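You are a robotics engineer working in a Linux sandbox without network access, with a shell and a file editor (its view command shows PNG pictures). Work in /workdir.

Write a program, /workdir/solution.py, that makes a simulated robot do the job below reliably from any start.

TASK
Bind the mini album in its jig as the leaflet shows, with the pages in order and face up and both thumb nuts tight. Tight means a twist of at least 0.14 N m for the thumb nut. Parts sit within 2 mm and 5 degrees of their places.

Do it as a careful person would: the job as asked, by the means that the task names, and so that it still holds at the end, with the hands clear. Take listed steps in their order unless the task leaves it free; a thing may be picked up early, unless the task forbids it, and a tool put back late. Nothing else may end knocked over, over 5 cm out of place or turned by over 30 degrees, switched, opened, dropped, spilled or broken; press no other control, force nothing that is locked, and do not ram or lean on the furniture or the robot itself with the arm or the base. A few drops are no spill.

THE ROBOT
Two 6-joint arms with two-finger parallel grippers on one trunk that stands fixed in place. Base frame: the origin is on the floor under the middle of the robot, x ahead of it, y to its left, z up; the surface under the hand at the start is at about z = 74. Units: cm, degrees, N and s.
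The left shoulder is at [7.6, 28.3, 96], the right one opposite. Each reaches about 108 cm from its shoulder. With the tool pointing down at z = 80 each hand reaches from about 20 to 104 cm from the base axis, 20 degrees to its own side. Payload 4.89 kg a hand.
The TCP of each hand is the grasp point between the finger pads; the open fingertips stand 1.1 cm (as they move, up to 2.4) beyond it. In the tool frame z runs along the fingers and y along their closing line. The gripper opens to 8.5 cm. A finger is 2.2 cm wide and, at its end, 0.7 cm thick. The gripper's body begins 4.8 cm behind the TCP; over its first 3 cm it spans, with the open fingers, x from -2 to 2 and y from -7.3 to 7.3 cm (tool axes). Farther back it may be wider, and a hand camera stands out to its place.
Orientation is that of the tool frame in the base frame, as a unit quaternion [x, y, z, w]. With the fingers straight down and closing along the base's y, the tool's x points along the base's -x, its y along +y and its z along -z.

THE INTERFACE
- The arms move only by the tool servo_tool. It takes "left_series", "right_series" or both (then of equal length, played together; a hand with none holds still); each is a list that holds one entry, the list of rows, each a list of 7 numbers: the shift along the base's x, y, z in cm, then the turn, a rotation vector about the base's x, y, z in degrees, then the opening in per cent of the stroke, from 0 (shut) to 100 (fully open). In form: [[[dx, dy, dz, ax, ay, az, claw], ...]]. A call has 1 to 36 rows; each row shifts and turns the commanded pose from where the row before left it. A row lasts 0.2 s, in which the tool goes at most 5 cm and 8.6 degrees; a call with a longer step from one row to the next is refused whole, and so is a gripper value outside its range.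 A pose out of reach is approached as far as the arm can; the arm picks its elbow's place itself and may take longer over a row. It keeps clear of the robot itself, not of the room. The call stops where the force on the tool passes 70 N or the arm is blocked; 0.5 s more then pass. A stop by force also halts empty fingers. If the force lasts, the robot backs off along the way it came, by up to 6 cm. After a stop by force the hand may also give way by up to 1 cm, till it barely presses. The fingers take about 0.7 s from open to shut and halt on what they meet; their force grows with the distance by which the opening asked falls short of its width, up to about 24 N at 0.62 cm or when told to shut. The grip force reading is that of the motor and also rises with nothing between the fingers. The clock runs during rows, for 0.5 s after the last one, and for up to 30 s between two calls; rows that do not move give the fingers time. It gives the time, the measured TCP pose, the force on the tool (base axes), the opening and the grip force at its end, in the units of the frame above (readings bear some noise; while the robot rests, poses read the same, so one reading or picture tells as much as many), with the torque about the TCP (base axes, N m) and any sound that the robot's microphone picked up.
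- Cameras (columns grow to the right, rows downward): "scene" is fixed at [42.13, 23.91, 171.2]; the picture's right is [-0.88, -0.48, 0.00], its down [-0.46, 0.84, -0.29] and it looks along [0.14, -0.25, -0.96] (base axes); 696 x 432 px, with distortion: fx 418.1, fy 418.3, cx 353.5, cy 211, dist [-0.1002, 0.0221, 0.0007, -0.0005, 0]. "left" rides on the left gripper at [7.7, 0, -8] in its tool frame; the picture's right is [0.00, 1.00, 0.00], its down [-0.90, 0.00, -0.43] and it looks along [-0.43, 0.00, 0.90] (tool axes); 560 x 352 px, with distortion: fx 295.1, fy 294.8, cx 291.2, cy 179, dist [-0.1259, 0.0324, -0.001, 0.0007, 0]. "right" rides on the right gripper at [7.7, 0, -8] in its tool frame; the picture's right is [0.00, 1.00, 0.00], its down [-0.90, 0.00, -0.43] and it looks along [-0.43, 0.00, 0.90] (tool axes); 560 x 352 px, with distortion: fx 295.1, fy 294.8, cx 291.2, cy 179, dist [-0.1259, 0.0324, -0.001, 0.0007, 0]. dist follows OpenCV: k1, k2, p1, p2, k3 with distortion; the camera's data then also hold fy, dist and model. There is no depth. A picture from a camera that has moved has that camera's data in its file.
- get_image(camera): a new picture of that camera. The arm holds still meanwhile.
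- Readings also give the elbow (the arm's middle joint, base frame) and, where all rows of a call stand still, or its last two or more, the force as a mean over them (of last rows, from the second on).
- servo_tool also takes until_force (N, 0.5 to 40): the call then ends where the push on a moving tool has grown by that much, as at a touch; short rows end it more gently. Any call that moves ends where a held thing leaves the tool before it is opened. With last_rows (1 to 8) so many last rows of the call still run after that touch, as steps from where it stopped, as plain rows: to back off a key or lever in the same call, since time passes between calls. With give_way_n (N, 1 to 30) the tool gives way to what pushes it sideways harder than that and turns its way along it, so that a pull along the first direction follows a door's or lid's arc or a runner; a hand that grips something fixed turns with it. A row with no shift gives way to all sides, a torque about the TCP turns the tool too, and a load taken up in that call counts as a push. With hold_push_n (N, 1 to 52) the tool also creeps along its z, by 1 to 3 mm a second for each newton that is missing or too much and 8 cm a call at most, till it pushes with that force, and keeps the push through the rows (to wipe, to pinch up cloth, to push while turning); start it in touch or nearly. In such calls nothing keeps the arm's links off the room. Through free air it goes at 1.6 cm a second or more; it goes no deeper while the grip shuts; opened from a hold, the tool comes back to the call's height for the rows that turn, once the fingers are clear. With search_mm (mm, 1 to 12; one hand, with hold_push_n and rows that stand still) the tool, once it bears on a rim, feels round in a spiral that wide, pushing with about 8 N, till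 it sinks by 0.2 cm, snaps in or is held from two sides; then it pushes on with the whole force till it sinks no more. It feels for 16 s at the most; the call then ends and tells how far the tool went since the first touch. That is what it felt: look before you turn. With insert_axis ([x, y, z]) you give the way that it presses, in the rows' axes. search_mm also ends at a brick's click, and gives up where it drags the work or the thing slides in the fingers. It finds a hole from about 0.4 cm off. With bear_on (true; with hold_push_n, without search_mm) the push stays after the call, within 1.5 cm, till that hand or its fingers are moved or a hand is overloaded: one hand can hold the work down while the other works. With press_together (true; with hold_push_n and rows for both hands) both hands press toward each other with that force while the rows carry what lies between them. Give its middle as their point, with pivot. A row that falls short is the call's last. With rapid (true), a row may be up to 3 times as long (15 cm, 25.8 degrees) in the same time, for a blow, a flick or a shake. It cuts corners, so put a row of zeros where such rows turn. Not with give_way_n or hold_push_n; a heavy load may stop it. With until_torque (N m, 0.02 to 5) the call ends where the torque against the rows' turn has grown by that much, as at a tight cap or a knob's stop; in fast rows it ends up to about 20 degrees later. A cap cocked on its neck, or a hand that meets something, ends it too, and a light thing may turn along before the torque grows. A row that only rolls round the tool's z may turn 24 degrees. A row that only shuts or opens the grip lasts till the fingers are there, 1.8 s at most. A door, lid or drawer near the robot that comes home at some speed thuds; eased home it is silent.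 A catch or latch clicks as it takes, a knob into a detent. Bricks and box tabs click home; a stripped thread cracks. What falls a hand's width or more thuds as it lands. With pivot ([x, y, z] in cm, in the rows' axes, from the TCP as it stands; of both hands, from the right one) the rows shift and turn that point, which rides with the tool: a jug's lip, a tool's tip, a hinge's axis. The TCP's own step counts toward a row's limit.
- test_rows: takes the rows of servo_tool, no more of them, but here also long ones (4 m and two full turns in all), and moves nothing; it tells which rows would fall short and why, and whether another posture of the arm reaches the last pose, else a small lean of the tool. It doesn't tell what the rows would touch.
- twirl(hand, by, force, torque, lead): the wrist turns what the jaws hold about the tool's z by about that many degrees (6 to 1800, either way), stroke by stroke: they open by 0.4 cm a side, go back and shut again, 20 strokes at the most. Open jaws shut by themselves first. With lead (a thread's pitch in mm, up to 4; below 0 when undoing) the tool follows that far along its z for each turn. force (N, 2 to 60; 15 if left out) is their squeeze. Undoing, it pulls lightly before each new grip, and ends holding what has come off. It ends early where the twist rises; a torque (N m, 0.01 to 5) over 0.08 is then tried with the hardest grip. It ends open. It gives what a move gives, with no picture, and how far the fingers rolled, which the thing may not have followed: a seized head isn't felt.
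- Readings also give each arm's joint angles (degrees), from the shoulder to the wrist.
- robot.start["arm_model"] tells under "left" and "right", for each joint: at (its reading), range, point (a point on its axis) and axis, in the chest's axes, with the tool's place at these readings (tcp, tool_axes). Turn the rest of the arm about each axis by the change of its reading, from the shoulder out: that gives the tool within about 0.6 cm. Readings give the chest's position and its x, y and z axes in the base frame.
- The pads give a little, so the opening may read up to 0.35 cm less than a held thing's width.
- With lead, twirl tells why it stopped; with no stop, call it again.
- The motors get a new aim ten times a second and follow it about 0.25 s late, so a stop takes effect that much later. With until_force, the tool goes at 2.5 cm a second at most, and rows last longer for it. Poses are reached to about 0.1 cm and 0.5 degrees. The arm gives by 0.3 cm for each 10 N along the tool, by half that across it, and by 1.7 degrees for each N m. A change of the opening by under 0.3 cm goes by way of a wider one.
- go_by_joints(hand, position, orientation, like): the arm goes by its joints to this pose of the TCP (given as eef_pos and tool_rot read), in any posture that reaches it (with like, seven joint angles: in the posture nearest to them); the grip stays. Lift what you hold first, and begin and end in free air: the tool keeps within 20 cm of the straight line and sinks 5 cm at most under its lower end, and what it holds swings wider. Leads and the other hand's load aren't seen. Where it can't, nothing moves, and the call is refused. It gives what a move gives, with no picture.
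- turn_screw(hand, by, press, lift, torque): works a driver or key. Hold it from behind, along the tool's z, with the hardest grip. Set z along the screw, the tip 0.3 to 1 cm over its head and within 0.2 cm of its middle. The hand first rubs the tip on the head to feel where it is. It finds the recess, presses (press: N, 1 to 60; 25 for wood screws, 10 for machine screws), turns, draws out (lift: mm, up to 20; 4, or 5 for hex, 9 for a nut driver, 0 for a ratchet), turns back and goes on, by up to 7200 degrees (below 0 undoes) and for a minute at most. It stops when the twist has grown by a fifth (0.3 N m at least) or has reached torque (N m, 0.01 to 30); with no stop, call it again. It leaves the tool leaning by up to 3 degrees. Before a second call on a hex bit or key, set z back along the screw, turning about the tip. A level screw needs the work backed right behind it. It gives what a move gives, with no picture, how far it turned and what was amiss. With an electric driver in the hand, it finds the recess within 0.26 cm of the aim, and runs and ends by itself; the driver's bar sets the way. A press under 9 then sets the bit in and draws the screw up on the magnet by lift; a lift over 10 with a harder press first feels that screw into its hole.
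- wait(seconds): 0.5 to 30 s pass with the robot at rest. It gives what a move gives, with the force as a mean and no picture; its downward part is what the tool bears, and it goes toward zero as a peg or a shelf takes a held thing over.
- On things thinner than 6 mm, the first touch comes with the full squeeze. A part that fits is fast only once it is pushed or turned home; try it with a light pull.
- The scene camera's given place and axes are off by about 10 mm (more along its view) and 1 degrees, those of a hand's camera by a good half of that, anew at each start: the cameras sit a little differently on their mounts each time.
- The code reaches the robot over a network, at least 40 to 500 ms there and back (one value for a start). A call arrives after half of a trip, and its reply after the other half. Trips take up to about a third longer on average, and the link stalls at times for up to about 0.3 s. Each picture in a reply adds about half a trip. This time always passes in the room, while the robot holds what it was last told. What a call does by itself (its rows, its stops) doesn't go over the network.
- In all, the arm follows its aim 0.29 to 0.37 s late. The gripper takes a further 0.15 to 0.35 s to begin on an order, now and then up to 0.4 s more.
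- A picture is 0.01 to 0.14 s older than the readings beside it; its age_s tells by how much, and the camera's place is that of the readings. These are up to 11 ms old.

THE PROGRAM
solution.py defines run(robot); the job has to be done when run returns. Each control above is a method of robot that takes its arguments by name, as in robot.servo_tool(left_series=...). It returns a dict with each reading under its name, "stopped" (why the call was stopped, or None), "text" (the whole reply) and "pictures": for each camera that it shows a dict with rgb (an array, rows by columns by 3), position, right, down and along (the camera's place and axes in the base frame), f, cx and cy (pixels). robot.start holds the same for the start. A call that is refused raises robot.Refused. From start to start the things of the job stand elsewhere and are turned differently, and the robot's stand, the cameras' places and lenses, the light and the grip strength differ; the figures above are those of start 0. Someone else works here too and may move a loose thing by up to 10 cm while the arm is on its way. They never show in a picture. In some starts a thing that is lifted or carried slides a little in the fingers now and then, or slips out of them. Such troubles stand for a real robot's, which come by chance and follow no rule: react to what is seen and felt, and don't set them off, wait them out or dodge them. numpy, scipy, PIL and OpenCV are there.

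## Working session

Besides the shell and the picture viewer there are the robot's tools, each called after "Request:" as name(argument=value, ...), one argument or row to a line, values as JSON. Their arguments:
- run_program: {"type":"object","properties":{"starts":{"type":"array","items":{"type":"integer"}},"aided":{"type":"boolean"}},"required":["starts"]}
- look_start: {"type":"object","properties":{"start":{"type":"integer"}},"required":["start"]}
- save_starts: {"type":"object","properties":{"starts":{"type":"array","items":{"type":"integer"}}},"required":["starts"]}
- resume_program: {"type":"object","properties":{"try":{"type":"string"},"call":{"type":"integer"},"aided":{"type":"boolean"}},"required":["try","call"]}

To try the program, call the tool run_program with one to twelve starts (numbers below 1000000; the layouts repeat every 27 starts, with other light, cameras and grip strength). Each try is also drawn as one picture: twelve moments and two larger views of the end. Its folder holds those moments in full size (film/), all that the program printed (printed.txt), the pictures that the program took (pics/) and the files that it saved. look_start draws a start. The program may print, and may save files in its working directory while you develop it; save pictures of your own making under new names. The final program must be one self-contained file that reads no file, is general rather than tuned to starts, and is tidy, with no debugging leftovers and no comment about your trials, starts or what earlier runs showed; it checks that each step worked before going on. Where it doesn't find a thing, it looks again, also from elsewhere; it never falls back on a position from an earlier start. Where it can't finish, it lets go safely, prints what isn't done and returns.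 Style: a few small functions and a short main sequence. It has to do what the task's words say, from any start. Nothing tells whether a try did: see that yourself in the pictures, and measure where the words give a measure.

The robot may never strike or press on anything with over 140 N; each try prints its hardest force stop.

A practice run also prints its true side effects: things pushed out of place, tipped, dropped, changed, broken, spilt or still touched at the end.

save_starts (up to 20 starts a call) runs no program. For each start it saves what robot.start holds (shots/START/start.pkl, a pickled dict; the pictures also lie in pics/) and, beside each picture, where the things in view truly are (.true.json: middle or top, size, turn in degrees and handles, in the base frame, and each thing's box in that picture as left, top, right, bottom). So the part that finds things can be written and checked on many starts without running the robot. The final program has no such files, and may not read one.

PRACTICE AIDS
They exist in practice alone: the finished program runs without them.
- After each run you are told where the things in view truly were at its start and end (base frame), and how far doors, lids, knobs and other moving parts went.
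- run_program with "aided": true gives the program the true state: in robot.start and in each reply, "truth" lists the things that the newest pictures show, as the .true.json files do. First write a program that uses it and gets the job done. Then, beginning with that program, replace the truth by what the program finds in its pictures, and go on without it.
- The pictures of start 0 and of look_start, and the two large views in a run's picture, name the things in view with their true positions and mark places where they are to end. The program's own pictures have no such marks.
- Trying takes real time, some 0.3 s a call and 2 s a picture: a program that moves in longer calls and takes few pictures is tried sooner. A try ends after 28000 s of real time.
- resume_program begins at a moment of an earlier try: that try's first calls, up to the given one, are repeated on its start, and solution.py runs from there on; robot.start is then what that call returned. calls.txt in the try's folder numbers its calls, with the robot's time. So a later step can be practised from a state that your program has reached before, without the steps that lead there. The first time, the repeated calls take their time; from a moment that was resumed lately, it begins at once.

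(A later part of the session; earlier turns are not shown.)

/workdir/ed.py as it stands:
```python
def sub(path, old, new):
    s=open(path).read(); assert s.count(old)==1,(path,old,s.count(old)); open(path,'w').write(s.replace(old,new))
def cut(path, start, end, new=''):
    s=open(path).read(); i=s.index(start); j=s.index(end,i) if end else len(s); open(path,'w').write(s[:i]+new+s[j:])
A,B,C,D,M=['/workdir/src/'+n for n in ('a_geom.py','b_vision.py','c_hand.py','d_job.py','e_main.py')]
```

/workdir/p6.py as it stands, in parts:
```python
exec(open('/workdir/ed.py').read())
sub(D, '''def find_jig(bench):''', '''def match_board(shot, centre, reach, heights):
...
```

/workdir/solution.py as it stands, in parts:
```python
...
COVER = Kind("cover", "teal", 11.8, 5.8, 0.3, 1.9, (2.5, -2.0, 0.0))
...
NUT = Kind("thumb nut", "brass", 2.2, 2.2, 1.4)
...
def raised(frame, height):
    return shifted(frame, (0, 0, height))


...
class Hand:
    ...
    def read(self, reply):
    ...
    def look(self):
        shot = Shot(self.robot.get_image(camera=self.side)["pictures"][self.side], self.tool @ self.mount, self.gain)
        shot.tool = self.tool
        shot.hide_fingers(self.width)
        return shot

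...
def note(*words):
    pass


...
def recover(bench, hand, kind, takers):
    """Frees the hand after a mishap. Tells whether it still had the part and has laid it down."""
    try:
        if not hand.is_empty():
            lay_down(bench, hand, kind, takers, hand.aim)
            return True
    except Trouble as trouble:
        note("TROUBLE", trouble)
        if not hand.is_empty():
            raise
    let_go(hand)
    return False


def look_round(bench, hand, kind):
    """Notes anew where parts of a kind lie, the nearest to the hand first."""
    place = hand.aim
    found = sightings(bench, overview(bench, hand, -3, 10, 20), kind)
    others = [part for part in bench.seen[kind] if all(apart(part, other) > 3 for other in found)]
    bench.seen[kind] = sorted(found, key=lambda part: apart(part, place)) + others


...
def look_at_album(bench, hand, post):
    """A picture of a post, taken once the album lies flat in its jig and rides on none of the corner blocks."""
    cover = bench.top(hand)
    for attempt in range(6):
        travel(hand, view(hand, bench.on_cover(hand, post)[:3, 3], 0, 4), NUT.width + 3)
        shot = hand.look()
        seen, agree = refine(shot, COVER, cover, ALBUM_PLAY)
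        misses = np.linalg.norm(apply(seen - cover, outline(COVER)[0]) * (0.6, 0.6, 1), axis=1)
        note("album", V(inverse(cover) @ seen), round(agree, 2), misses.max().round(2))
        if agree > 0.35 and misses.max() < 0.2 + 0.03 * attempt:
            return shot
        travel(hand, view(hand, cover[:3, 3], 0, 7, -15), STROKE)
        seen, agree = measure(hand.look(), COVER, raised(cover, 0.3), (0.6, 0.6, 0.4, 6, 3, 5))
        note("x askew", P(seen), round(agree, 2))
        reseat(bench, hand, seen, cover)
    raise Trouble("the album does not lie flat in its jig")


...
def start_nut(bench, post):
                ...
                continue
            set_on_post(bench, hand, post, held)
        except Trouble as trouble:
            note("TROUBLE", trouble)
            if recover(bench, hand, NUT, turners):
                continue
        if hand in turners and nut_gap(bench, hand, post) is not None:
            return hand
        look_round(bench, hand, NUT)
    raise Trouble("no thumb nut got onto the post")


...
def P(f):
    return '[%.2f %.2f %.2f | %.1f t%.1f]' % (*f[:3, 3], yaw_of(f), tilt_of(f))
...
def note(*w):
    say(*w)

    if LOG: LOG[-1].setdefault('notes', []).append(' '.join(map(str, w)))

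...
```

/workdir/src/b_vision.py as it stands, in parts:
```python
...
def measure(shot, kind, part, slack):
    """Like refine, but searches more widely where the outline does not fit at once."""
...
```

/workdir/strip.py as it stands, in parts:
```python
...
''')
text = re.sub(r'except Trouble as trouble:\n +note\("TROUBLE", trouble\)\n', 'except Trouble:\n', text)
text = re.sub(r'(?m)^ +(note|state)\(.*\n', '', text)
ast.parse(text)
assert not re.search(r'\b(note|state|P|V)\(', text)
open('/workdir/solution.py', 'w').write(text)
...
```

```bash
cd /workdir; python3 - <<'EOF'
exec(open('/workdir/ed.py').read())
sub(D,'''        seen, agree = measure(hand.look(), COVER, raised(cover, 0.3), (0.6, 0.6, 0.4, 6, 3, 5))
        note("x askew", P(seen), round(agree, 2))
''','''        seen = measure(hand.look(), COVER, raised(cover, 0.3), (0.6, 0.6, 0.4, 6, 3, 5))[0]
        note("x askew", P(seen))
''')
EOF
python3 strip.py; python3 -m pyflakes solution.py 2>&1 | head; python3 - <<'EOF'
import ast
src=open('/workdir/solution.py').read()
t=ast.parse(src)
import re
# unused top-level names / locals
names=[n.name for n in ast.walk(t) if isinstance(n,(ast.FunctionDef,ast.ClassDef))]+[x.id for n in t.body if isinstance(n,ast.Assign) for tg in n.targets for x in ast.walk(tg) if isinstance(x,ast.Name)]
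print([n for n in names if len(re.findall(r'\b'+n+r'\b',src))<2])
for f in ast.walk(t):
    if isinstance(f,ast.FunctionDef):
        st={x.id for x in ast.walk(f) if isinstance(x,ast.Name) and isinstance(x.ctx,ast.Store)}|{a.arg for a in f.args.args}
        ld={x.id for x in ast.walk(f) if isinstance(x,ast.Name) and isinstance(x.ctx,ast.Load)}
        if st-ld-{'_','self'}: print(f.name,st-ld-{'_','self'})
print(sorted([(f.end_lineno-f.lineno+1,f.name) for f in ast.walk(t) if isinstance(f,ast.FunctionDef)])[-8:])
EOF
cat src/b_vision.py
```

```text
1552 lines; longest 128
python3.13: No module named pyflakes
[]
[(21, 'pattern'), (22, 'locate_flat'), (22, 'locate_nut'), (23, 'pick'), (26, 'thread'), (27, 'measure_jig'), (30, 'match'), (30, 'start_nut')]


# ---------------------------------------------------------------- pictures

COLOURS = {  # hue from, hue to, least and most saturation
    "red": (350, 374, 0.45, 1.0), "pink": (320, 362, 0.13, 0.43), "yellow": (41, 62, 0.52, 1.0),
    "blue": (210, 240, 0.42, 1.0), "teal": (155, 198, 0.33, 1.0), "wood": (10, 44, 0.17, 0.7),
    "brass": (37, 64, 0.47, 1.0), "warm": (15, 110, 0.05, 1.0)}
MAT_COLOUR = np.array([0.9, 1.0, 1.1])


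class Shot:
    """A picture with its camera's pose, white balance and the region that the fingers hide."""

    def __init__(self, picture, camera=None, gain=1.0):
        self.picture = picture
        self.camera = self.given_pose(picture) if camera is None else camera
        self.size = np.array(picture["rgb"].shape[1::-1])
        self.hidden = np.zeros(picture["rgb"].shape[:2], np.uint8)
        self.tool = None
        self.balance(gain)

    @staticmethod
    def given_pose(picture):
        axes = np.array([picture["right"], picture["down"], picture["along"]], float).T
        return pose(picture["position"], Rotation.from_matrix(axes).as_rotvec(degrees=True))

    def balance(self, gain):
        self.gain = gain
        self.rgb = (self.picture["rgb"] * gain).astype(np.float32)
        self.hsv = cv2.cvtColor(cv2.GaussianBlur(self.rgb, (0, 0), 0.7), cv2.COLOR_RGB2HSV)
        self.masks = {}

    def balance_on_mat(self, centre, reach):
        """Takes the bluer half of the greyish pixels round a place on the table to be the mat."""
        pixels, seen = self.plan(level((*centre[:2], TABLE_Z), 0), reach, 0.5, self.picture["rgb"])
        pixels = pixels[seen].astype(float)
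        pixels = pixels[(pixels.min(1) > 0.55 * pixels.max(1)) & (pixels.min(1) > 45) & (pixels.max(1) < 235)]
        if len(pixels) > 200:
            ratios = pixels / pixels[:, 1:2]
            blueness = ratios[:, 2] / ratios[:, 0]
            self.balance(MAT_COLOUR / np.median(ratios[blueness >= np.median(blueness)], 0))

    def hide_fingers(self, opening):
        tip, inner = fingertip(opening), opening / 2
        for side in (-1, 1):
            for half, near, far, top, bottom in ((1.2, inner - 0.03, inner + 0.9, tip - 4.2, tip + 0.05),
                                                 (1.4, inner + 0.4, inner + 2.0, tip - 5.0, tip - 2.5),
                                                 (1.9, inner + 0.7, inner + 3.0, tip - 6.0, tip - 4.6)):
                box = [(x, side * y, z) for x in (-half, half) for y in (near, far) for z in (top, bottom)]
                corners = np.clip(self.project(apply(self.tool, box)), -2000, 2000).astype(np.int32)
                cv2.fillConvexPoly(self.hidden, cv2.convexHull(corners), 1)

    def project(self, points, camera=None):
        local = apply(inverse(self.camera if camera is None else camera), points)
        x, y = np.moveaxis(local[..., :2] / np.maximum(local[..., 2:], 1e-3), -1, 0)
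        k1, k2, p1, p2, k3 = self.picture["dist"]
        r2 = np.minimum(x * x + y * y, 4.0)
        radial = 1 + r2 * (k1 + r2 * (k2 + r2 * k3))
        u = x * radial + 2 * p1 * x * y + p2 * (r2 + 2 * x * x)
        v = y * radial + p1 * (r2 + 2 * y * y) + 2 * p2 * x * y
        return np.stack([self.picture["f"] * u + self.picture["cx"], self.picture["fy"] * v + self.picture["cy"]], -1)

    def sample(self, image, pixels):
        return map_coordinates(image, [pixels[..., 1], pixels[..., 0]], order=1, mode="nearest")

    def colours(self, pixels):
        return np.stack([self.sample(self.rgb[..., channel], pixels) for channel in range(3)], -1)

    def sees(self, pixels):
        return np.all((pixels > 1) & (pixels < self.size - 2), -1) & (self.sample(self.hidden, pixels) == 0)

    def plan(self, frame, reach, cell, image):
        """The image laid on the xy plane of a frame (rows along y), and where the picture shows that plane."""
        steps = np.arange(-round(reach / cell), round(reach / cell) + 1) * cell
        x, y = np.meshgrid(steps, steps)
        pixels = self.project(apply(frame, np.stack([x, y, 0 * x], -1))).astype(np.float32)
        return cv2.remap(image, pixels[..., 0], pixels[..., 1], cv2.INTER_LINEAR), self.sees(pixels)

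    def mask(self, colour):
        if colour not in self.masks:
            hue, saturation, value = np.moveaxis(self.hsv, -1, 0)
            if colour == "dark":
                mat = (abs(hue - 210) < 40) & (abs(saturation - 0.2) < 0.12) & (value > 50) & (self.hidden == 0)
                usual = np.median(value[mat]) if mat.sum() > 500 else 0.8 * np.median(value)
                shaded_mat = (abs(hue - 220) < 50) & (saturation > 0.11) & (value > 0.36 * usual)
                found = (value < 0.72 * usual) & (saturation < 0.33) & ~shaded_mat
            else:
                first, last, least, most = COLOURS[colour]
                found = ((hue - first) % 360 < last - first) & (saturation > least) & (saturation <= most)
                found &= value > 25
            self.masks[colour] = found.astype(np.float32)
            if colour in ("brass", "warm"):  # bridges the highlights
                self.masks[colour] = cv2.morphologyEx(self.masks[colour], cv2.MORPH_CLOSE, np.ones((7, 7)))
        return self.masks[colour]


def pattern(kind, x, y):
    """The regions that make up a part's look, as (colour, +1 if it is there or -1 if not, region)."""
    if kind is NUT:
        radius = np.hypot(x, y)
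        ring = (radius > 1.4) & (radius < 2.3)
        sectors = [("brass", -1, ring & (along > radius / 2)) for along in (x, -x, y, -y)]
        return [("brass", 1, radius < 0.95)] + sectors
    outside = np.maximum(abs(x) - kind.length / 2, abs(y) - kind.width / 2)
    body, ring = outside < -0.1, (outside > 0.1) & (outside < 0.9)
    regions = [(kind.colour, -1, ring & side) for side in
               (abs(x) > kind.length / 2, y > kind.width / 2, y < -kind.width / 2)]
    if kind.picture:
        half, low, high = kind.picture
        patch = np.maximum(abs(x) - half, abs(y - (low + high) / 2) - (high - low) / 2)
        regions.append((kind.colour, -1, patch < -0.2))
        body &= patch > 0.15
    else:
        regions.append((kind.colour, 1, body & (abs(x) < 2.2) & (abs(y) < 1.8)))
    if kind.ground:
        regions.append((kind.ground, 1, (outside > 0.4) & (outside < 1.4)))
    return regions + [(kind.colour, 1, body & (x < 0)), (kind.colour, 1, body & (x >= 0))]


def match(shot, kind, frame, reach, turns=None, least=0.25):
    """Where the part's look fits on the xy plane of a frame, as (score, pose), the best first."""
    cell = 0.25 if reach > 15 else 0.15
    half = int((kind.length / 2 + 2.2) / cell)
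    if turns is None:
        turns = [0] if kind is NUT else np.arange(0, 360 if kind.picture else 180, 5)
    x, y = np.meshgrid(*[np.arange(-half, half + 1) * cell] * 2)
    plans, best, best_turn = {}, -1.0, 0.0
    for turn in turns:
        cos, sin = np.cos(np.radians(turn)), np.sin(np.radians(turn))
        scores = []
        for colour, sign, region in pattern(kind, cos * x + sin * y, cos * y - sin * x):
            if colour not in plans:
                mask, seen = shot.plan(frame, reach + half * cell, cell, shot.mask(colour))
                plans[colour] = (2 * mask - 1) * seen
            kernel = (sign * region / region.sum()).astype(np.float32)
            scores.append(cv2.matchTemplate(plans[colour], kernel, cv2.TM_CCORR))
        score = 0.6 * np.min(scores, 0) + 0.4 * np.mean(scores, 0)
        best_turn = np.where(score > best, turn, best_turn)
        best = np.maximum(best, score)
    found = []
    while best.max() > least and len(found) < 8:
        row, column = np.unravel_index(best.argmax(), best.shape)
        place = (np.array([column, row]) - len(best) // 2) * cell
        found.append((best[row, column], frame @ level((*place, 0), best_turn[row, column])))
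        rows, columns = np.ogrid[:len(best), :len(best)]
        local = apply(level((0, 0, 0), -best_turn[row, column]),
                      np.stack(np.broadcast_arrays(columns - column, rows - row, 0), -1) * cell)
        best[(abs(local[..., 0]) < 0.9 * kind.length) & (abs(local[..., 1]) < 0.9 * kind.width)] = -1
    return found


def fitness(shot, kind, parts):
    """How well the picture's colours fit the part at each of these poses, from -1 to 1."""
    x, y = np.meshgrid(np.arange(-7, 7, 0.11), np.arange(-4, 4, 0.11))
    parts, scores = np.array(parts), []
    for colour, sign, region in pattern(kind, x, y):
        points = np.random.default_rng(0).choice(np.stack([x, y, 0 * x], -1)[region], 60)
        pixels = shot.project(points @ parts[:, :3, :3].transpose(0, 2, 1) + parts[:, None, :3, 3])
        scores.append(np.mean(sign * (2 * shot.sample(shot.mask(colour), pixels) - 1) * shot.sees(pixels), 1))
    return 0.3 * np.min(scores, 0) + 0.7 * np.mean(scores, 0)


def search(score, part, slack, seed=0):
    """Finds a pose that may be far from the first one, by drawing poses ever closer round those that score best."""
    random = np.random.default_rng(seed)
    mean, spread = np.zeros(6), np.diag(np.square(slack))
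    for _ in range(16):
        trials = random.multivariate_normal(mean, spread, 250)
        changes = np.tile(np.eye(4), (len(trials), 1, 1))
        changes[:, :3, :3], changes[:, :3, 3] = Rotation.from_rotvec(trials[:, 3:], True).as_matrix(), trials[:, :3]
        best = trials[np.argsort(score(part @ changes))[-25:]]
        mean, spread = best.mean(0), 0.4 * spread + 0.6 * np.cov(best.T)
    return part @ pose(mean[:3], mean[3:])


def holes_first(shot, kind, part):
    """Of the two ways round that a plain rectangle can lie, the one with dark spots where the holes are."""
    def brightness(frame):
        spots = holes(kind)[:, None] + [(x, y, 0) for x, y in product(np.linspace(-0.4, 0.4, 7), repeat=2)]
        values = shot.sample(shot.hsv[..., 2], shot.project(apply(frame, spots)))
        return np.mean(np.percentile(values, 8, axis=1) / np.percentile(values, 75, axis=1))
    return min((part, part @ level((0, 0, 0), 180)), key=brightness)


def outline(kind):
    """Points on the edges of a part's top face, with their normals that point out of the material."""
    angles = np.arange(24) * np.pi / 12
    circle = np.stack([np.cos(angles), np.sin(angles), 0 * angles], 1)
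    if kind is NUT:
        return circle * kind.width / 2, circle
    a, b = kind.length / 2, kind.width / 2
    points, normals = [], []
    for side in (-1, 1):
        points += [(u, side * b, 0) for u in np.linspace(0.5 - a, a - 0.5, 20)]
        points += [(side * a, u, 0) for u in np.linspace(0.35 - b, b - 0.35, 10)]
        normals += [(0, side, 0)] * 20 + [(side, 0, 0)] * 10
    points, normals = np.array(points, float), np.array(normals, float)
    if kind is BOARD:
        free = np.where(normals[:, 0] == 0, abs(points[:, 0]) < 4.1, abs(points[:, 1]) < 1.5)
        return points[free], normals[free]
    rims = [centre + HOLE_RADIUS * circle[::2] for centre in holes(kind)]
    return np.vstack([points, *rims]), np.vstack([normals, -circle[::2], -circle[::2]])


def likeness(shot, kind, part, colours):
    """How much colours resemble the part as this picture shows it, from 0 to 1."""
    points, normals = outline(kind)
    pixels = shot.project(apply(part, points - 0.3 * normals))
    pixels = pixels[shot.sees(pixels) & (shot.sample(shot.mask(kind.colour), pixels) > 0.9)]
    if len(pixels) < 5:
        return np.zeros(colours.shape[:-1])
    own = np.median(shot.colours(pixels), 0)
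    scale = np.maximum(colours @ own / (own @ own), 1e-3)
    tint = np.linalg.norm(colours - scale[..., None] * own, axis=-1) / (0.1 * scale * np.linalg.norm(own) + 6)
    return np.exp(-tint ** 2 - (np.log(scale) / 0.55) ** 2)


def visible_outline(shot, kind, part, widest_wall):
    """The outline's points that show as a clean edge, with their pixels and their normals in the picture."""
    points, normals = outline(kind)
    pixels = shot.project(apply(part, points))
    tangent = shot.project(apply(part, points + 0.01 * np.cross((0, 0, 1), normals))) - pixels
    outward = tangent[:, ::-1] * (1, -1) / np.linalg.norm(tangent, axis=1, keepdims=True)
    outward *= np.sign(np.sum(outward * (shot.project(apply(part, points + 0.01 * normals)) - pixels), 1))[:, None]
    lower = points - (0, 0, kind.thickness)
    lower_pixels = shot.project(apply(part, lower))
    wall = np.sum(outward * (lower_pixels - pixels), 1)
    usable = (wall < widest_wall) | (kind is NUT)
    if kind is SPACER:  # its walls are as dark as its top, so their lower edge is what shows
        on_rim = (abs(points[:, 0]) < kind.length / 2) & (abs(points[:, 1]) < kind.width / 2)
        usable |= ~on_rim | (wall > 0.8 * wall[on_rim].max())
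        points, pixels = np.where(wall[:, None] > 0, lower, points), np.where(wall[:, None] > 0, lower_pixels, pixels)
    usable &= shot.sees(pixels)
    return points[usable], pixels[usable], outward[usable]


def find_edges(shot, kind, part, reach):
    """Looks `reach` pixels to both sides of the outline.

    Gives the model's points, the pixels found for them, their normals and how many were looked for."""
    points, pixels, outward = visible_outline(shot, kind, part, 0.35 if reach < 6 else 5.0)
    steps = np.arange(-reach - 3, reach + 3.01, 0.25)
    lines = pixels[:, None] + steps[None, :, None] * outward[:, None]
    colours = shot.colours(lines)
    slope = 4 * np.linalg.norm(gaussian_filter1d(colours, 3, axis=1, order=1), axis=2)
    own, seen = likeness(shot, kind, part, colours), shot.sees(lines)
    middle, before, after = slope[:, 12:-12], slope[:, 11:-13], slope[:, 13:-11]
    merit = np.sqrt(middle) * own[:, :-24] * (1 - 0.9 * own[:, 24:])
    merit *= (middle >= before) & (middle > after) & (middle > 2.5) & seen[:, :-24] & seen[:, 24:]
    at = np.arange(len(points)), merit.argmax(1)
    bend = np.minimum(before[at] - 2 * middle[at] + after[at], -1e-6)
    offset = steps[12:-12][at[1]] + 0.125 * (before[at] - after[at]) / bend
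    good = merit[at] > 0.35
    return points[good], (pixels + offset[:, None] * outward)[good], outward[good], len(points)


def edge_errors(shot, part, edges, camera=None):
    points, pixels, outward, _ = edges
    return np.sum((shot.project(apply(part, points), camera) - pixels) * outward, 1)


def refine(shot, kind, part, slack, reaches=(14, 8, 4, 2.5)):
    """Fits the outline to the picture. `slack` is the doubt in the first pose (its own axes; cm, degrees).

    Gives the pose and the share of the outline that agrees with it."""
    change = np.zeros(6)
    for reach in reaches:
        edges = find_edges(shot, kind, part @ pose(change[:3], change[3:]), reach)

        def errors(trial):
            return edge_errors(shot, part @ pose(trial[:3], trial[3:]), edges)

        for _ in range(3):
            weight = 1 / np.sqrt(1 + (errors(change) / (reach / 5)) ** 2) / (reach / 3)
            change = least_squares(lambda trial: np.r_[errors(trial) * weight, trial / slack], change, max_nfev=4).x
    agree = np.sum(abs(errors(change)) < 1.0) / max(edges[3], 12 if kind is NUT else 25)
    return part @ pose(change[:3], change[3:]), agree


def measure(shot, kind, part, slack):
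    """Like refine, but searches more widely where the outline does not fit at once."""
    near = np.minimum(slack, (1, 1, 1, 6, 6, 6))
    fits = [refine(shot, kind, part, near)]
    while max(agree for _, agree in fits) < 0.7 and len(fits) < 7:
        rough = search(lambda parts: fitness(shot, kind, parts), part, slack, len(fits))
        fits.append(refine(shot, kind, rough, near, (8, 4, 2.5)))
    return max(fits, key=lambda fit: fit[1] + fitness(shot, kind, fit[:1])[0])


def dark_and_light(shots, middles, margin=0.0):
    """For each pose of a spacer's middle, how much of its silhouettes is dark in the pictures and how much is not."""
    half, random = np.array([SPACER.length, SPACER.width, SPACER.thickness]) / 2 + margin, np.random.default_rng(0)
    areas, middles = half.prod() / half, np.array(middles)
    normals = np.eye(3)[random.choice(3, 700, p=areas / areas.sum())] * random.choice((-1, 1), (700, 1))
    points = np.where(normals, normals, random.uniform(-1, 1, (700, 3))) * half
    turns = middles[:, :3, :3].transpose(0, 2, 1)
    points, normals, total = points @ turns + middles[:, None, :3, 3], normals @ turns, 0.0
    for shot in shots:
        rays, pixels = shot.camera[:3, 3] - points, shot.project(points)
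        sizes = areas.sum() * abs(np.sum(normals * rays, -1)) / np.linalg.norm(rays, axis=-1) ** 3 * shot.sees(pixels)
        dark = shot.sample(shot.mask("dark"), pixels)
        total += np.mean(sizes * np.array([dark, 1 - dark]), -1)
    return total


def fallen_spacer(shots, guess):
    """Fits a spacer at any roll to its silhouettes. Gives the pose of its upper face, or None if it is not there."""
    def score(middles):
        return np.subtract(*dark_and_light(shots, middles))

    fits = [search(score, guess @ pose(rotvec=(roll, 0, 0)), (1, 1, 1, 25, 7, 7)) for roll in (-50, 50)]
    middle = fits[np.argmax(score(fits))]
    flat = search(score, level(middle[:3, 3], yaw_of(middle)), (0.3, 0.3, 0.3, 0, 0, 2))
    note("x strip", P(middle), P(flat), np.round(1000 * score([middle, flat]), 1))
    if score([flat]) > 0.93 * score([middle]):
        middle = flat
    dark, light = dark_and_light(shots, [middle])[:, 0]
    dark_rim, light_rim = dark_and_light(shots, [middle], 0.4)[:, 0] - (dark, light)
    note("x dark", round(dark / (dark + light + 1e-9), 2), round(dark_rim / (dark_rim + light_rim + 1e-9), 2))
    if dark <= 1.5 * light or light_rim <= 2 * dark_rim:
        return None
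    return middle @ pose(rotvec=(180 * (middle[2, 2] < 0), 0, 0)) @ pose((0, 0, SPACER.thickness / 2))


def triangulate(shots, points):
    """Where the lines of sight meet that run from each shot's camera through its point."""
    eyes = [shot.camera[:3, 3] for shot in shots]
    across = [np.eye(3) - np.outer(ray, ray) / (ray @ ray) for ray in np.subtract(points, eyes)]
    return np.linalg.solve(sum(across), sum(matrix @ eye for matrix, eye in zip(across, eyes)))


def other_end(face):
    return face @ pose((0, 0, -NUT.thickness), (180, 0, 0))


def silhouette_fit(shots, nut):
    """How well a nut at this pose fills its silhouettes, up to 1."""
    rims = apply(nut, np.vstack([outline(NUT)[0], outline(NUT)[0] - (0, 0, NUT.thickness)]))
    scores = []
    for shot in shots:
        hull = cv2.convexHull(shot.project(rims).astype(np.float32))[:, 0]
        rays = np.linspace(hull, np.roll(hull, 1, 0), 4) - hull.mean(0)
        inner, outer = (shot.sample(shot.mask("warm"), hull.mean(0) + scale * rays).mean() for scale in (0.9, 1.15))
        scores.append(inner - outer)
    return np.mean(scores)


def lying_nut(shots, middle):
    """Fits a nut that lies on its side near a point. Gives the pose of the end that faces the last camera."""
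    def end(x):
        return level(x[:3], x[3]) @ pose((NUT.thickness / 2, 0, 0), (0, 90, 0))

    fits = [minimize(lambda x: -silhouette_fit(shots, end(x)), (*middle, yaw), method="Nelder-Mead",
                     options={"initial_simplex": (*middle, yaw) + np.eye(5, 4) * (0.5, 0.5, 0.3, 25), "maxfev": 150})
            for yaw in (0, 45, 90, 135)]
    best = end(min(fits, key=lambda fit: fit.fun).x)
    return max((best, other_end(best)), key=lambda face: (shots[-1].camera - face)[:3, 3] @ face[:3, 2])


def closed_end(shot, face):
    """The pose of a nut's closed end: that of the face in view, or of the other if a dark spot shows the hole."""
    values = shot.plan(face, 0.9, 0.05, shot.hsv[..., 2])[0].astype(np.float32)
    filled = cv2.morphologyEx(values, cv2.MORPH_CLOSE, cv2.getStructuringElement(cv2.MORPH_ELLIPSE, (15, 15)))
    darkness = cv2.GaussianBlur(1 - values / np.maximum(filled, 1), (0, 0), 1.5)[11:-11, 11:-11].max()
    note("hole", round(float(darkness), 3))
    return face if darkness < 0.14 else other_end(face)


def steadied_tools(shots):
    """The tool's poses at the shots, less the noise: the camera's given poses are steadier, but need to be offset."""
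    given = [Shot.given_pose(shot.picture) @ inverse(CAMERA_MOUNT) for shot in shots]
    turn = np.mean([rotvec_of(shot.tool @ inverse(tool)) for shot, tool in zip(shots, given)], 0)
    terms = np.vstack([np.c_[np.eye(3), tool[:3, :3]] for tool in given])
    gaps = np.concatenate([(shot.tool - tool)[:3, 3] for shot, tool in zip(shots, given)])
    offsets = (terms @ np.linalg.lstsq(terms, gaps, rcond=None)[0]).reshape(-1, 3)
    return [shifted(turned(tool, turn, tool[:3, 3]), offset) for tool, offset in zip(given, offsets)]


def calibrate(shots, board):
    """Finds the camera's true place on its hand together with the board's pose, from several views of the board."""
    views = [refine(shot, BOARD, guess, (2, 2, 1, 2, 2, 5))[0] for shot, guess in zip(shots, board)]
    edges = [find_edges(shot, BOARD, view, 2.5) for shot, view in zip(shots, views)]
    start = level((*views[0][:2, 3], BOARD_Z), yaw_of(views[0]))
    tools, slack = steadied_tools(shots), np.array([1, 1, 1, 2, 2, 2, 5, 5, 0.1, 10])

    def unpack(x):
        return CAMERA_MOUNT @ pose(x[:3], x[3:6]), start @ level(x[6:9], x[9])

    def errors(x):
        mount, frame = unpack(x)
        return np.concatenate([edge_errors(shot, frame, found, tool @ mount) for shot, found, tool in zip(shots, edges, tools)])

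    x = np.zeros(10)
    for scale in (100, 2, 0.7, 0.4, 0.4):
        weight = 1 / np.sqrt(1 + (errors(x) / scale) ** 2)
        x = least_squares(lambda trial: np.r_[errors(trial) * weight, trial / slack], x).x
    return *unpack(x), np.median(abs(errors(x)))
```

```bash
cd /workdir; python3 - <<'EOF'
exec(open('/workdir/ed.py').read())
sub(D,'''            note("TROUBLE", trouble)
            if recover(bench, hand, kind, [hand]):
''','''            note("TROUBLE", trouble)
            print(f"Trying again, as {trouble}.")
            if recover(bench, hand, kind, [hand]):
''')
sub(D,'''            note("TROUBLE", trouble)
            if recover(bench, hand, NUT, turners):
''','''            note("TROUBLE", trouble)
            print(f"Trying again, as {trouble}.")
            if recover(bench, hand, NUT, turners):
''')
sub(D,'''        look_round(bench, hand, kind)
    raise''','''        print(f"The {kind.name} is not on the stack; looking for it.")
        look_round(bench, hand, kind)
    raise''')
sub(D,'''        look_round(bench, hand, NUT)
    raise''','''        print("The thumb nut is not on its post; looking for it.")
        look_round(bench, hand, NUT)
    raise''')
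s=open('/workdir/strip.py').read()
s=s.replace('''text = re.sub(r'except Trouble as trouble:\\n +note\\("TROUBLE", trouble\\)\\n', 'except Trouble:\\n', text)''','''text = re.sub(r'except Trouble as trouble:\\n +note\\("TROUBLE", trouble\\)\\n(?! +print)', 'except Trouble:\\n', text)''')
open('/workdir/strip.py','w').write(s)
EOF
python3 strip.py; grep -n "except Trouble" -A2 solution.py; awk 'length>125' solution.py | wc -l; cp solution.py clean_v1.py
```

```text
1556 lines; longest 128
1161:    except Trouble:
1162-        if not hand.is_empty():
1163-            raise
--
1317:        except Trouble as trouble:
1318-            print(f"Trying again, as {trouble}.")
1319-            if recover(bench, hand, kind, [hand]):
--
1495:        except Trouble as trouble:
1496-            print(f"Trying again, as {trouble}.")
1497-            if recover(bench, hand, NUT, turners):
3
```

Request:
run_program(
  starts=[98,99,100,101,102,103,104,105,106,107,108,109],
)

```text
start 98: the program ran to its end; ended at 599 s after 324 calls; force stops 0; side effects: none; picture: runs/063_start98/film.png
truly, at the start (base frame, cm): album page middle [70.3, -21.6, 75.4], turned -114.0 degrees; spacer strip middle [87.3, 29.2, 75.3], turned -76.0 degrees; album page middle [80.3, 27.4, 75.4], turned -76.0 degrees; spacer strip middle [86.3, -28.7, 75.3], turned -114.0 degrees; album page middle [64.0, 23.2, 75.4], turned -76.0 degrees; spacer strip middle [91.1, -30.9, 75.3], turned -114.0 degrees; album page middle [72.1, 25.3, 75.3], turned -76.0 degrees; album cover middle [78.5, -25.3, 75.3], turned -114.0 degrees; thumb nut middle [90.1, 1.0, 74.7], turned 47.0 degrees; thumb nut middle [58.0, -20.0, 74.7], turned -45.0 degrees; ribbed rest middle [74.9,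 26.0, 74.6], turned -76.0 degrees; album back board middle [76.1, -2.0, 76.8], turned -90.0 degrees; ribbed rest middle [80.3, -26.1, 74.6], turned -114.0 degrees
truly, at the end (base frame, cm): album page middle [76.2, -2.1, 75.7], turned -89.0 degrees; album page middle [76.2, -2.0, 76.2], turned -90.0 degrees; album page middle [76.2, -2.0, 76.7], turned -90.0 degrees; album cover middle [76.1, -2.1, 77.4], turned -90.0 degrees; thumb nut middle [78.0, 1.8, 78.2], turned 54.0 degrees; thumb nut middle [78.0, -5.8, 78.2], turned -77.0 degrees; ribbed rest middle [74.9, 26.0, 74.6], turned -76.0 degrees; ribbed rest middle [80.3, -26.1, 74.6], turned -114.0 degrees; clock tower middle [66.7, -69.0, 76.0], turned -90.0 degrees; house roof middle [78.7, -65.5, 77.9], turned -90.0 degrees
Trying again, as the yellow page has twisted in the fingers.
The album is bound and both thumb nuts are tight.

start 99: the program ran to its end; ended at 688 s after 360 calls; force stops 0; side effects: none; picture: runs/063_start99/film.png
truly, at the start (base frame, cm): album page middle [74.9, -22.0, 75.4], turned -94.0 degrees; spacer strip middle [100.9, 21.8, 75.3], turned -92.0 degrees; album page middle [93.6, 22.1, 75.4], turned -92.0 degrees; spacer strip middle [92.3, -23.0, 75.3], turned -94.0 degrees; album page middle [76.8, 22.8, 75.4], turned -92.0 degrees; spacer strip middle [97.6, -23.4, 75.3], turned -94.0 degrees; album page middle [85.2, 22.4, 75.3], turned -92.0 degrees; album cover middle [83.8, -22.5, 75.3], turned -94.0 degrees; thumb nut middle [75.3, -10.2, 74.7], turned 107.0 degrees; thumb nut middle [96.1, -2.2, 74.7], turned -17.0 degrees
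truly, at the end (base frame, cm): album page middle [86.2, -2.0, 75.7], turned -90.0 degrees; album page middle [86.2, -2.0, 76.2], turned -90.0 degrees; album page middle [86.2, -2.0, 76.7], turned -89.0 degrees; album cover middle [86.1, -2.0, 77.4], turned -90.0 degrees; thumb nut middle [88.0, -5.8, 78.2], turned 68.0 degrees; thumb nut middle [88.0, 1.8, 78.2], turned -17.0 degrees; ribbed rest middle [85.8, -22.6, 74.6], turned -94.0 degrees; ribbed rest middle [88.1, 22.3, 74.6], turned -92.0 degrees
The spacer strip is not on the stack; looking for it.
The album is bound and both thumb nuts are tight.

start 100: the program ran to its end; ended at 642 s after 350 calls; force stops 0; side effects: none; picture: runs/063_start100/film.png
truly, at the start (base frame, cm): album page middle [70.4, -30.7, 75.4], turned -78.0 degrees; spacer strip middle [93.3, 19.7, 75.3], turned -110.0 degrees; album page middle [86.4, 22.1, 75.4], turned -110.0 degrees; spacer strip middle [87.5, -27.1, 75.3], turned -78.0 degrees; album page middle [70.6, 27.9, 75.4], turned -110.0 degrees; spacer strip middle [92.7, -26.0, 75.3], turned -78.0 degrees; album page middle [78.5, 25.0, 75.3], turned -110.0 degrees; album cover middle [79.2, -28.8, 75.3], turned -78.0 degrees; thumb nut middle [82.1, -14.8, 74.7], turned -51.0 degrees; thumb nut middle [68.4, -13.9, 74.7], turned 69.0 degrees; ribbed rest middle [81.1, -28.4, 74.6], turned -78.0 degrees; ribbed rest middle [81.2, 24.0, 74.6], turned -110.0 degrees; album back board middle [81.1, -2.0, 76.8], turned -90.0 degrees
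truly, at the end (base frame, cm): album page middle [81.2, -2.0, 75.7], turned -90.0 degrees; album page middle [81.2, -2.1, 76.2], turned -90.0 degrees; album page middle [81.2, -2.0, 76.7], turned -90.0 degrees; album cover middle [81.1, -2.0, 77.4], turned -90.0 degrees; thumb nut middle [83.0, 1.8, 78.2], turned -88.0 degrees; thumb nut middle [83.0, -5.8, 78.2], turned 32.0 degrees; ribbed rest middle [81.1, -28.4, 74.6], turned -78.0 degrees; ribbed rest middle [81.2, 24.0, 74.6], turned -110.0 degrees; clock tower middle [71.7, -69.0, 76.0], turned -90.0 degrees
The album is bound and both thumb nuts are tight.

start 101: the program ran to its end; ended at 658 s after 354 calls; force stops 0; side effects: none; picture: runs/063_start101/film.png
truly, at the start (base frame, cm): album page middle [63.4, -20.9, 75.4], turned -90.0 degrees; spacer strip middle [89.0, 18.1, 75.3], turned -106.0 degrees; album page middle [82.0, 20.1, 75.4], turned -106.0 degrees; spacer strip middle [80.9, -21.0, 75.3], turned -90.0 degrees; album page middle [65.8, 24.7, 75.4], turned -106.0 degrees; spacer strip middle [86.2, -21.0, 75.3], turned -90.0 degrees; album page middle [73.9, 22.4, 75.3], turned -106.0 degrees; album cover middle [72.4, -21.0, 75.3], turned -90.0 degrees; thumb nut middle [89.4, 6.2, 74.7], turned 152.0 degrees; thumb nut middle [60.6, 4.3, 74.7], turned 35.0 degrees; album back board middle [71.1, 3.0, 76.8], turned -90.0 degrees; ribbed rest middle [74.4, -21.0, 74.6], turned -90.0 degrees; ribbed rest middle [76.7, 21.6, 74.6], turned -106.0 degrees
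truly, at the end (base frame, cm): album page middle [71.2, 3.0, 75.7], turned -89.0 degrees; album page middle [71.2, 3.0, 76.2], turned -90.0 degrees; album page middle [71.2, 3.0, 76.7], turned -89.0 degrees; album cover middle [71.1, 3.0, 77.4], turned -89.0 degrees; thumb nut middle [73.0, 6.8, 78.2], turned 150.0 degrees; thumb nut middle [73.0, -0.8, 78.2], turned 53.0 degrees; ribbed rest middle [74.4, -21.0, 74.6], turned -90.0 degrees; ribbed rest middle [76.7, 21.6, 74.6], turned -106.0 degrees; clock tower middle [61.7, -64.0, 76.0], turned -90.0 degrees; house roof middle [73.7, -60.5, 77.9], turned -90.0 degrees; tower spire middle [60.2, -72.5, 76.5], turned -90.0 degrees; album back board middle [71.1, 3.0, 76.8], turned -90.0 degrees
The album is bound and both thumb nuts are tight.

start 102: the program ran to its end; ended at 687 s after 347 calls; force stops 0; side effects: none; picture: runs/063_start102/film.png
truly, at the start (base frame, cm): album page middle [61.1, -26.7, 75.4], turned -96.0 degrees; spacer strip middle [89.7, 27.8, 75.3], turned -74.0 degrees; album page middle [82.7, 25.9, 75.4], turned -74.0 degrees; spacer strip middle [78.5, -28.4, 75.3], turned -96.0 degrees; album page middle [66.5, 21.3, 75.4], turned -74.0 degrees; spacer strip middle [83.8, -28.9, 75.3], turned -96.0 degrees; album page middle [74.6, 23.6, 75.3], turned -74.0 degrees; album cover middle [70.0, -27.6, 75.3], turned -96.0 degrees; thumb nut middle [92.0, -5.4, 74.7], turned 98.0 degrees; thumb nut middle [88.8, 5.6, 74.7], turned -54.0 degrees; ribbed rest middle [72.0, -27.8, 74.6], turned -96.0 degrees; ribbed rest middle [77.4, 24.4, 74.6], turned -74.0 degrees; album back board middle [76.1, -2.0, 76.8], turned -90.0 degrees
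truly, at the end (base frame, cm): album page middle [76.2, -2.0, 75.7], turned -91.0 degrees; album page middle [76.2, -2.0, 76.2], turned -91.0 degrees; album page middle [76.2, -2.0, 76.7], turned -91.0 degrees; album cover middle [76.1, -2.0, 77.4], turned -91.0 degrees; thumb nut middle [78.0, -5.8, 78.2], turned 53.0 degrees; thumb nut middle [78.0, 1.8, 78.2], turned -51.0 degrees; ribbed rest middle [72.0, -27.8, 74.6], turned -96.0 degrees; ribbed rest middle [77.4, 24.4, 74.6], turned -74.0 degrees; clock tower middle [66.7, -69.0, 76.0], turned -90.0 degrees; house roof middle [78.7, -65.5, 77.9], turned -90.0 degrees
Trying again, as the red page did not reach the posts: stopped in row 10 (right hand): the held thing left the tool; the commanded pose is now the measured one.
The red page is not on the stack; looking for it.
The album is bound and both thumb nuts are tight.

start 103: the program ran to its end; ended at 737 s after 341 calls; force stops 0; side effects: none; picture: runs/063_start103/film.png
truly, at the start (base frame, cm): album page middle [69.1, -22.9, 75.4], turned -93.0 degrees; spacer strip middle [95.4, 29.8, 75.3], turned -90.0 degrees; album page middle [88.1, 29.7, 75.4], turned -90.0 degrees; spacer strip middle [86.6, -23.9, 75.3], turned -93.0 degrees; album page middle [71.3, 29.7, 75.4], turned -90.0 degrees; spacer strip middle [91.9, -24.2, 75.3], turned -93.0 degrees; album page middle [79.7, 29.7, 75.3], turned -90.0 degrees; album cover middle [78.1, -23.4, 75.3], turned -93.0 degrees; thumb nut middle [71.2, 13.5, 74.7], turned -137.0 degrees; thumb nut middle [92.8, 3.7, 74.7], turned -37.0 degrees; ribbed rest middle [82.6, 29.7, 74.6], turned -90.0 degrees; ribbed rest middle [80.1, -23.5, 74.6], turned -93.0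 degrees; album back board middle [81.1, 3.0, 76.8], turned -90.0 degrees
truly, at the end (base frame, cm): album page middle [81.2, 2.9, 75.7], turned -90.0 degrees; album page middle [81.2, 3.0, 76.2], turned -90.0 degrees; album page middle [81.2, 2.9, 76.7], turned -90.0 degrees; album cover middle [81.1, 2.9, 77.4], turned -90.0 degrees; thumb nut middle [83.0, 6.7, 78.2], turned -131.0 degrees; thumb nut middle [83.0, -0.9, 78.2], turned -47.0 degrees; ribbed rest middle [80.1, -23.5, 74.6], turned -93.0 degrees; ribbed rest middle [82.6, 29.7, 74.6], turned -90.0 degrees; clock tower middle [71.7, -64.0, 76.0], turned -90.0 degrees; house roof middle [83.7, -60.5, 77.9], turned -90.0 degrees
Trying again, as the grip on the thumb nut failed.
The thumb nut is not on its post; looking for it.
The album is bound and both thumb nuts are tight.

start 104: the program ran to its end; ended at 717 s after 374 calls; force stops 0; side effects: none; picture: runs/063_start104/film.png
truly, at the start (base frame, cm): album page middle [79.5, -19.9, 75.4], turned -90.0 degrees; spacer strip middle [100.0, 30.1, 75.3], turned -107.0 degrees; album page middle [93.0, 32.2, 75.4], turned -107.0 degrees; spacer strip middle [97.0, -20.0, 75.3], turned -90.0 degrees; album page middle [76.9, 37.1, 75.4], turned -107.0 degrees; spacer strip middle [102.3, -20.0, 75.3], turned -90.0 degrees; album page middle [85.0, 34.7, 75.3], turned -107.0 degrees; album cover middle [88.5, -19.9, 75.3], turned -90.0 degrees; thumb nut middle [69.7, 9.8, 74.7], turned 46.0 degrees; thumb nut middle [78.5, -7.0, 74.7], turned 79.0 degrees; ribbed rest middle [87.7, 33.8, 74.6], turned -107.0 degrees
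truly, at the end (base frame, cm): album page middle [86.2, 8.0, 75.7], turned -89.0 degrees; album page middle [86.2, 8.0, 76.2], turned -90.0 degrees; album page middle [86.2, 8.0, 76.7], turned -90.0 degrees; album cover middle [86.2, 7.9, 77.4], turned -90.0 degrees; thumb nut middle [88.0, 4.2, 78.2], turned 61.0 degrees; thumb nut middle [88.0, 11.8, 78.2], turned 95.0 degrees; clock tower middle [76.7, -59.0, 76.0], turned -90.0 degrees; ribbed rest middle [87.7, 33.8, 74.6], turned -107.0 degrees; tower spire middle [75.2, -67.5, 76.5], turned -90.0 degrees
Trying again, as the spacer strip did not reach the posts: stopped in row 10 (right hand): the held thing left the tool; the commanded pose is now the measured one.
The spacer strip is not on the stack; looking for it.
The album is bound and both thumb nuts are tight.

start 105: the program ran to its end; ended at 748 s after 367 calls; force stops 0; side effects: none; picture: runs/063_start105/film.png
truly, at the start (base frame, cm): album page middle [75.1, -22.1, 75.4], turned -88.0 degrees; spacer strip middle [96.3, 30.5, 75.3], turned -76.0 degrees; album page middle [89.3, 28.8, 75.4], turned -76.0 degrees; spacer strip middle [92.6, -21.6, 75.3], turned -88.0 degrees; album page middle [73.0, 24.6, 75.4], turned -76.0 degrees; spacer strip middle [97.9, -21.5, 75.3], turned -88.0 degrees; album page middle [81.1, 26.7, 75.3], turned -76.0 degrees; album cover middle [84.1, -21.9, 75.3], turned -88.0 degrees; thumb nut middle [71.2, -7.3, 74.7], turned -169.0 degrees; thumb nut middle [99.6, -7.9, 74.7], turned -13.0 degrees; ribbed rest middle [86.1, -21.8, 74.6], turned -88.0 degrees; album back board middle [81.1, 3.0, 76.8], turned -90.0 degrees; ribbed rest middle [83.9, 27.4, 74.6], turned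 -76.0 degrees
truly, at the end (base frame, cm): album page middle [81.2, 3.0, 75.7], turned -90.0 degrees; album page middle [81.2, 3.0, 76.2], turned -90.0 degrees; album page middle [81.2, 3.0, 76.7], turned -89.0 degrees; album cover middle [81.1, 3.0, 77.4], turned -90.0 degrees; thumb nut middle [83.0, -0.8, 78.2], turned 143.0 degrees; thumb nut middle [83.0, 6.8, 78.2], turned 9.0 degrees; ribbed rest middle [83.9, 27.4, 74.6], turned -76.0 degrees; clock tower middle [71.7, -64.0, 76.0], turned -90.0 degrees; ribbed rest middle [86.1, -21.8, 74.6], turned -88.0 degrees; house roof middle [83.7, -60.5, 77.9], turned -90.0 degrees
Trying again, as the blue page did not reach the posts: stopped in row 6 (left hand): the held thing left the tool; the commanded pose is now the measured one.
The blue page is not on the stack; looking for it.
The album is bound and both thumb nuts are tight.

start 106: the program ran to its end; ended at 598 s after 321 calls; force stops 0; side effects: none; picture: runs/063_start106/film.png
truly, at the start (base frame, cm): album page middle [54.0, -26.3, 75.4], turned -100.0 degrees; spacer strip middle [82.6, 25.5, 75.3], turned -88.0 degrees; album page middle [75.3, 25.2, 75.4], turned -88.0 degrees; spacer strip middle [71.3, -29.4, 75.3], turned -100.0 degrees; album page middle [58.5, 24.4, 75.4], turned -88.0 degrees; spacer strip middle [76.5, -30.3, 75.3], turned -100.0 degrees; album page middle [66.9, 24.8, 75.3], turned -88.0 degrees; album cover middle [62.9, -27.9, 75.3], turned -100.0 degrees; thumb nut middle [76.6, -9.1, 74.7], turned -120.0 degrees; thumb nut middle [58.2, 8.1, 74.7], turned -6.0 degrees; ribbed rest middle [69.8, 24.9, 74.6], turned -88.0 degrees; ribbed rest middle [64.9, -28.3, 74.6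], turned -100.0 degrees; album back board middle [66.1, -2.0, 76.8], turned -90.0 degrees
truly, at the end (base frame, cm): album page middle [66.2, -2.0, 75.7], turned -89.0 degrees; album page middle [66.3, -2.0, 76.2], turned -90.0 degrees; album page middle [66.2, -2.0, 76.7], turned -90.0 degrees; album cover middle [66.1, -2.0, 77.4], turned -89.0 degrees; thumb nut middle [68.0, -5.8, 78.2], turned -165.0 degrees; thumb nut middle [68.0, 1.8, 78.2], turned 14.0 degrees; ribbed rest middle [64.9, -28.3, 74.6], turned -100.0 degrees; ribbed rest middle [69.8, 24.9, 74.6], turned -88.0 degrees; house roof middle [68.7, -65.5, 77.9], turned -90.0 degrees; clock tower middle [56.7, -69.0, 76.0], turned -90.0 degrees; album back board middle [66.1, -2.0, 76.8], turned -90.0 degrees
The album is bound and both thumb nuts are tight.

start 107: the program ran to its end; ended at 731 s after 343 calls; force stops 0; side effects: none; picture: runs/063_start107/film.png
truly, at the start (base frame, cm): album page middle [80.1, -22.9, 75.4], turned -91.0 degrees; spacer strip middle [97.7, 24.9, 75.3], turned -101.0 degrees; album page middle [90.5, 26.3, 75.4], turned -101.0 degrees; spacer strip middle [97.6, -23.1, 75.3], turned -91.0 degrees; album page middle [74.0, 29.4, 75.4], turned -101.0 degrees; spacer strip middle [102.9, -23.2, 75.3], turned -91.0 degrees; album page middle [82.3, 27.8, 75.3], turned -101.0 degrees; album cover middle [89.1, -23.0, 75.3], turned -91.0 degrees; thumb nut middle [76.3, -5.3, 74.7], turned -129.0 degrees; thumb nut middle [71.2, -0.6, 74.7], turned -32.0 degrees; ribbed rest middle [85.1, 27.3, 74.6], turned -101.0 degrees; ribbed rest middle [91.1, -23.1, 74.6], turned -91.0 degrees; album back board middle [86.1, 3.0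, 76.8], turned -90.0 degrees
truly, at the end (base frame, cm): album page middle [86.2, 2.9, 75.7], turned -90.0 degrees; album page middle [86.2, 3.0, 76.2], turned -90.0 degrees; album page middle [86.2, 3.0, 76.7], turned -90.0 degrees; album cover middle [86.1, 2.9, 77.4], turned -90.0 degrees; thumb nut middle [88.0, 6.7, 78.2], turned -110.0 degrees; thumb nut middle [88.0, -0.9, 78.2], turned -83.0 degrees; ribbed rest middle [85.1, 27.3, 74.6], turned -101.0 degrees; clock tower middle [76.7, -64.0, 76.0], turned -90.0 degrees
Trying again, as the grip on the thumb nut failed.
The thumb nut is not on its post; looking for it.
The album is bound and both thumb nuts are tight.

start 108: the program ran to its end; ended at 644 s after 298 calls; force stops 0; side effects: none; picture: runs/063_start108/film.png
truly, at the start (base frame, cm): album page middle [54.5, -22.5, 75.4], turned -83.0 degrees; spacer strip middle [75.6, 15.8, 75.3], turned -106.0 degrees; album page middle [68.6, 17.9, 75.4], turned -106.0 degrees; spacer strip middle [71.9, -20.2, 75.3], turned -83.0 degrees; album page middle [52.5, 22.7, 75.4], turned -106.0 degrees; spacer strip middle [77.1, -19.5, 75.3], turned -83.0 degrees; album page middle [60.6, 20.3, 75.3], turned -106.0 degrees; album cover middle [63.4, -21.3, 75.3], turned -83.0 degrees; thumb nut middle [84.6, 25.1, 74.7], turned 131.0 degrees; thumb nut middle [79.4, -4.0, 74.7], turned -101.0 degrees; ribbed rest middle [65.4, -21.0, 74.6], turned -83.0 degrees; album back board middle [66.1, -2.0, 76.8], turned -90.0 degrees; ribbed rest middle [63.3, 19.5, 74.6], turned -106.0 degrees; leaflet middle [100.6, -2.1, 87.1], turned -90.0 degrees
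truly, at the end (base frame, cm): album page middle [66.2, -2.0, 75.7], turned -90.0 degrees; album page middle [66.2, -2.0, 76.2], turned -89.0 degrees; album page middle [66.2, -2.0, 76.7], turned -89.0 degrees; album cover middle [66.1, -2.0, 77.4], turned -89.0 degrees; thumb nut middle [68.0, 1.8, 78.2], turned 115.0 degrees; thumb nut middle [68.0, -5.8, 78.2], turned -148.0 degrees; ribbed rest middle [63.3, 19.5, 74.6], turned -106.0 degrees; ribbed rest middle [65.4, -21.0, 74.6], turned -83.0 degrees; house roof middle [68.7, -65.5, 77.9], turned -90.0 degrees; clock tower middle [56.7, -69.0, 76.0], turned -90.0 degrees; album back board middle [66.1, -2.0, 76.8], turned -90.0 degrees
The album is bound and both thumb nuts are tight.

start 109: the program ran to its end; ended at 719 s after 373 calls; force stops 0; side effects: none; picture: runs/063_start109/film.png
truly, at the start (base frame, cm): album page middle [73.8, -18.6, 75.4], turned -90.0 degrees; spacer strip middle [97.8, 34.1, 75.3], turned -74.0 degrees; album page middle [90.8, 32.0, 75.4], turned -74.0 degrees; spacer strip middle [91.3, -18.5, 75.3], turned -90.0 degrees; album page middle [74.7, 27.3, 75.4], turned -74.0 degrees; spacer strip middle [96.6, -18.5, 75.3], turned -90.0 degrees; album page middle [82.8, 29.7, 75.3], turned -74.0 degrees; album cover middle [82.8, -18.6, 75.3], turned -90.0 degrees; thumb nut middle [98.6, 4.9, 74.7], turned -148.0 degrees; thumb nut middle [65.8, -7.3, 74.7], turned 1.0 degrees; ribbed rest middle [85.5, 30.5, 74.6], turned -74.0 degrees; album back board middle [81.1, 3.0, 76.8], turned -90.0 degrees; ribbed rest middle [84.8, -18.5, 74.6], turned -90.0 degrees
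truly, at the end (base frame, cm): album page middle [81.3, 3.0, 75.7], turned -90.0 degrees; album page middle [81.2, 3.0, 76.2], turned -90.0 degrees; album page middle [81.2, 2.9, 76.7], turned -90.0 degrees; album cover middle [81.1, 2.9, 77.4], turned -90.0 degrees; thumb nut middle [83.0, 6.8, 78.2], turned -147.0 degrees; thumb nut middle [83.0, -0.8, 78.2], turned -48.0 degrees; clock tower middle [71.7, -64.0, 76.0], turned -90.0 degrees; ribbed rest middle [85.5, 30.5, 74.6], turned -74.0 degrees; ribbed rest middle [84.8, -18.5, 74.6], turned -90.0 degrees; house roof middle [83.7, -60.5, 77.9], turned -90.0 degrees
The album is bound and both thumb nuts are tight.
```

```bash
cd /workdir; cmp solution.py clean_v1.py && echo same; ls runs/063_start98 runs/063_start98/film; tail -12 runs/063_start98/calls.txt | cut -c1-220
```

```text
same
runs/063_start98:
calls.txt
film
film.png
pics
printed.txt
solution.py

runs/063_start98/film:
00_0s.png
01_25s.png
02_65s.png
03_94s.png
04_120s.png
05_149s.png
06_195s.png
07_244s.png
08_305s.png
09_378s.png
10_502s.png
11_599s.png
313 579.2 s get_image
314 582.2 s servo_tool
315 585.5 s servo_tool
316 586.6 s servo_tool
317 588.3 s servo_tool
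318 589.4 s servo_tool
319 590.9 s servo_tool
320 592.2 s servo_tool
321 593.8 s servo_tool
322 595.1 s servo_tool
323 596.2 s servo_tool
324 599.1 s servo_tool
```

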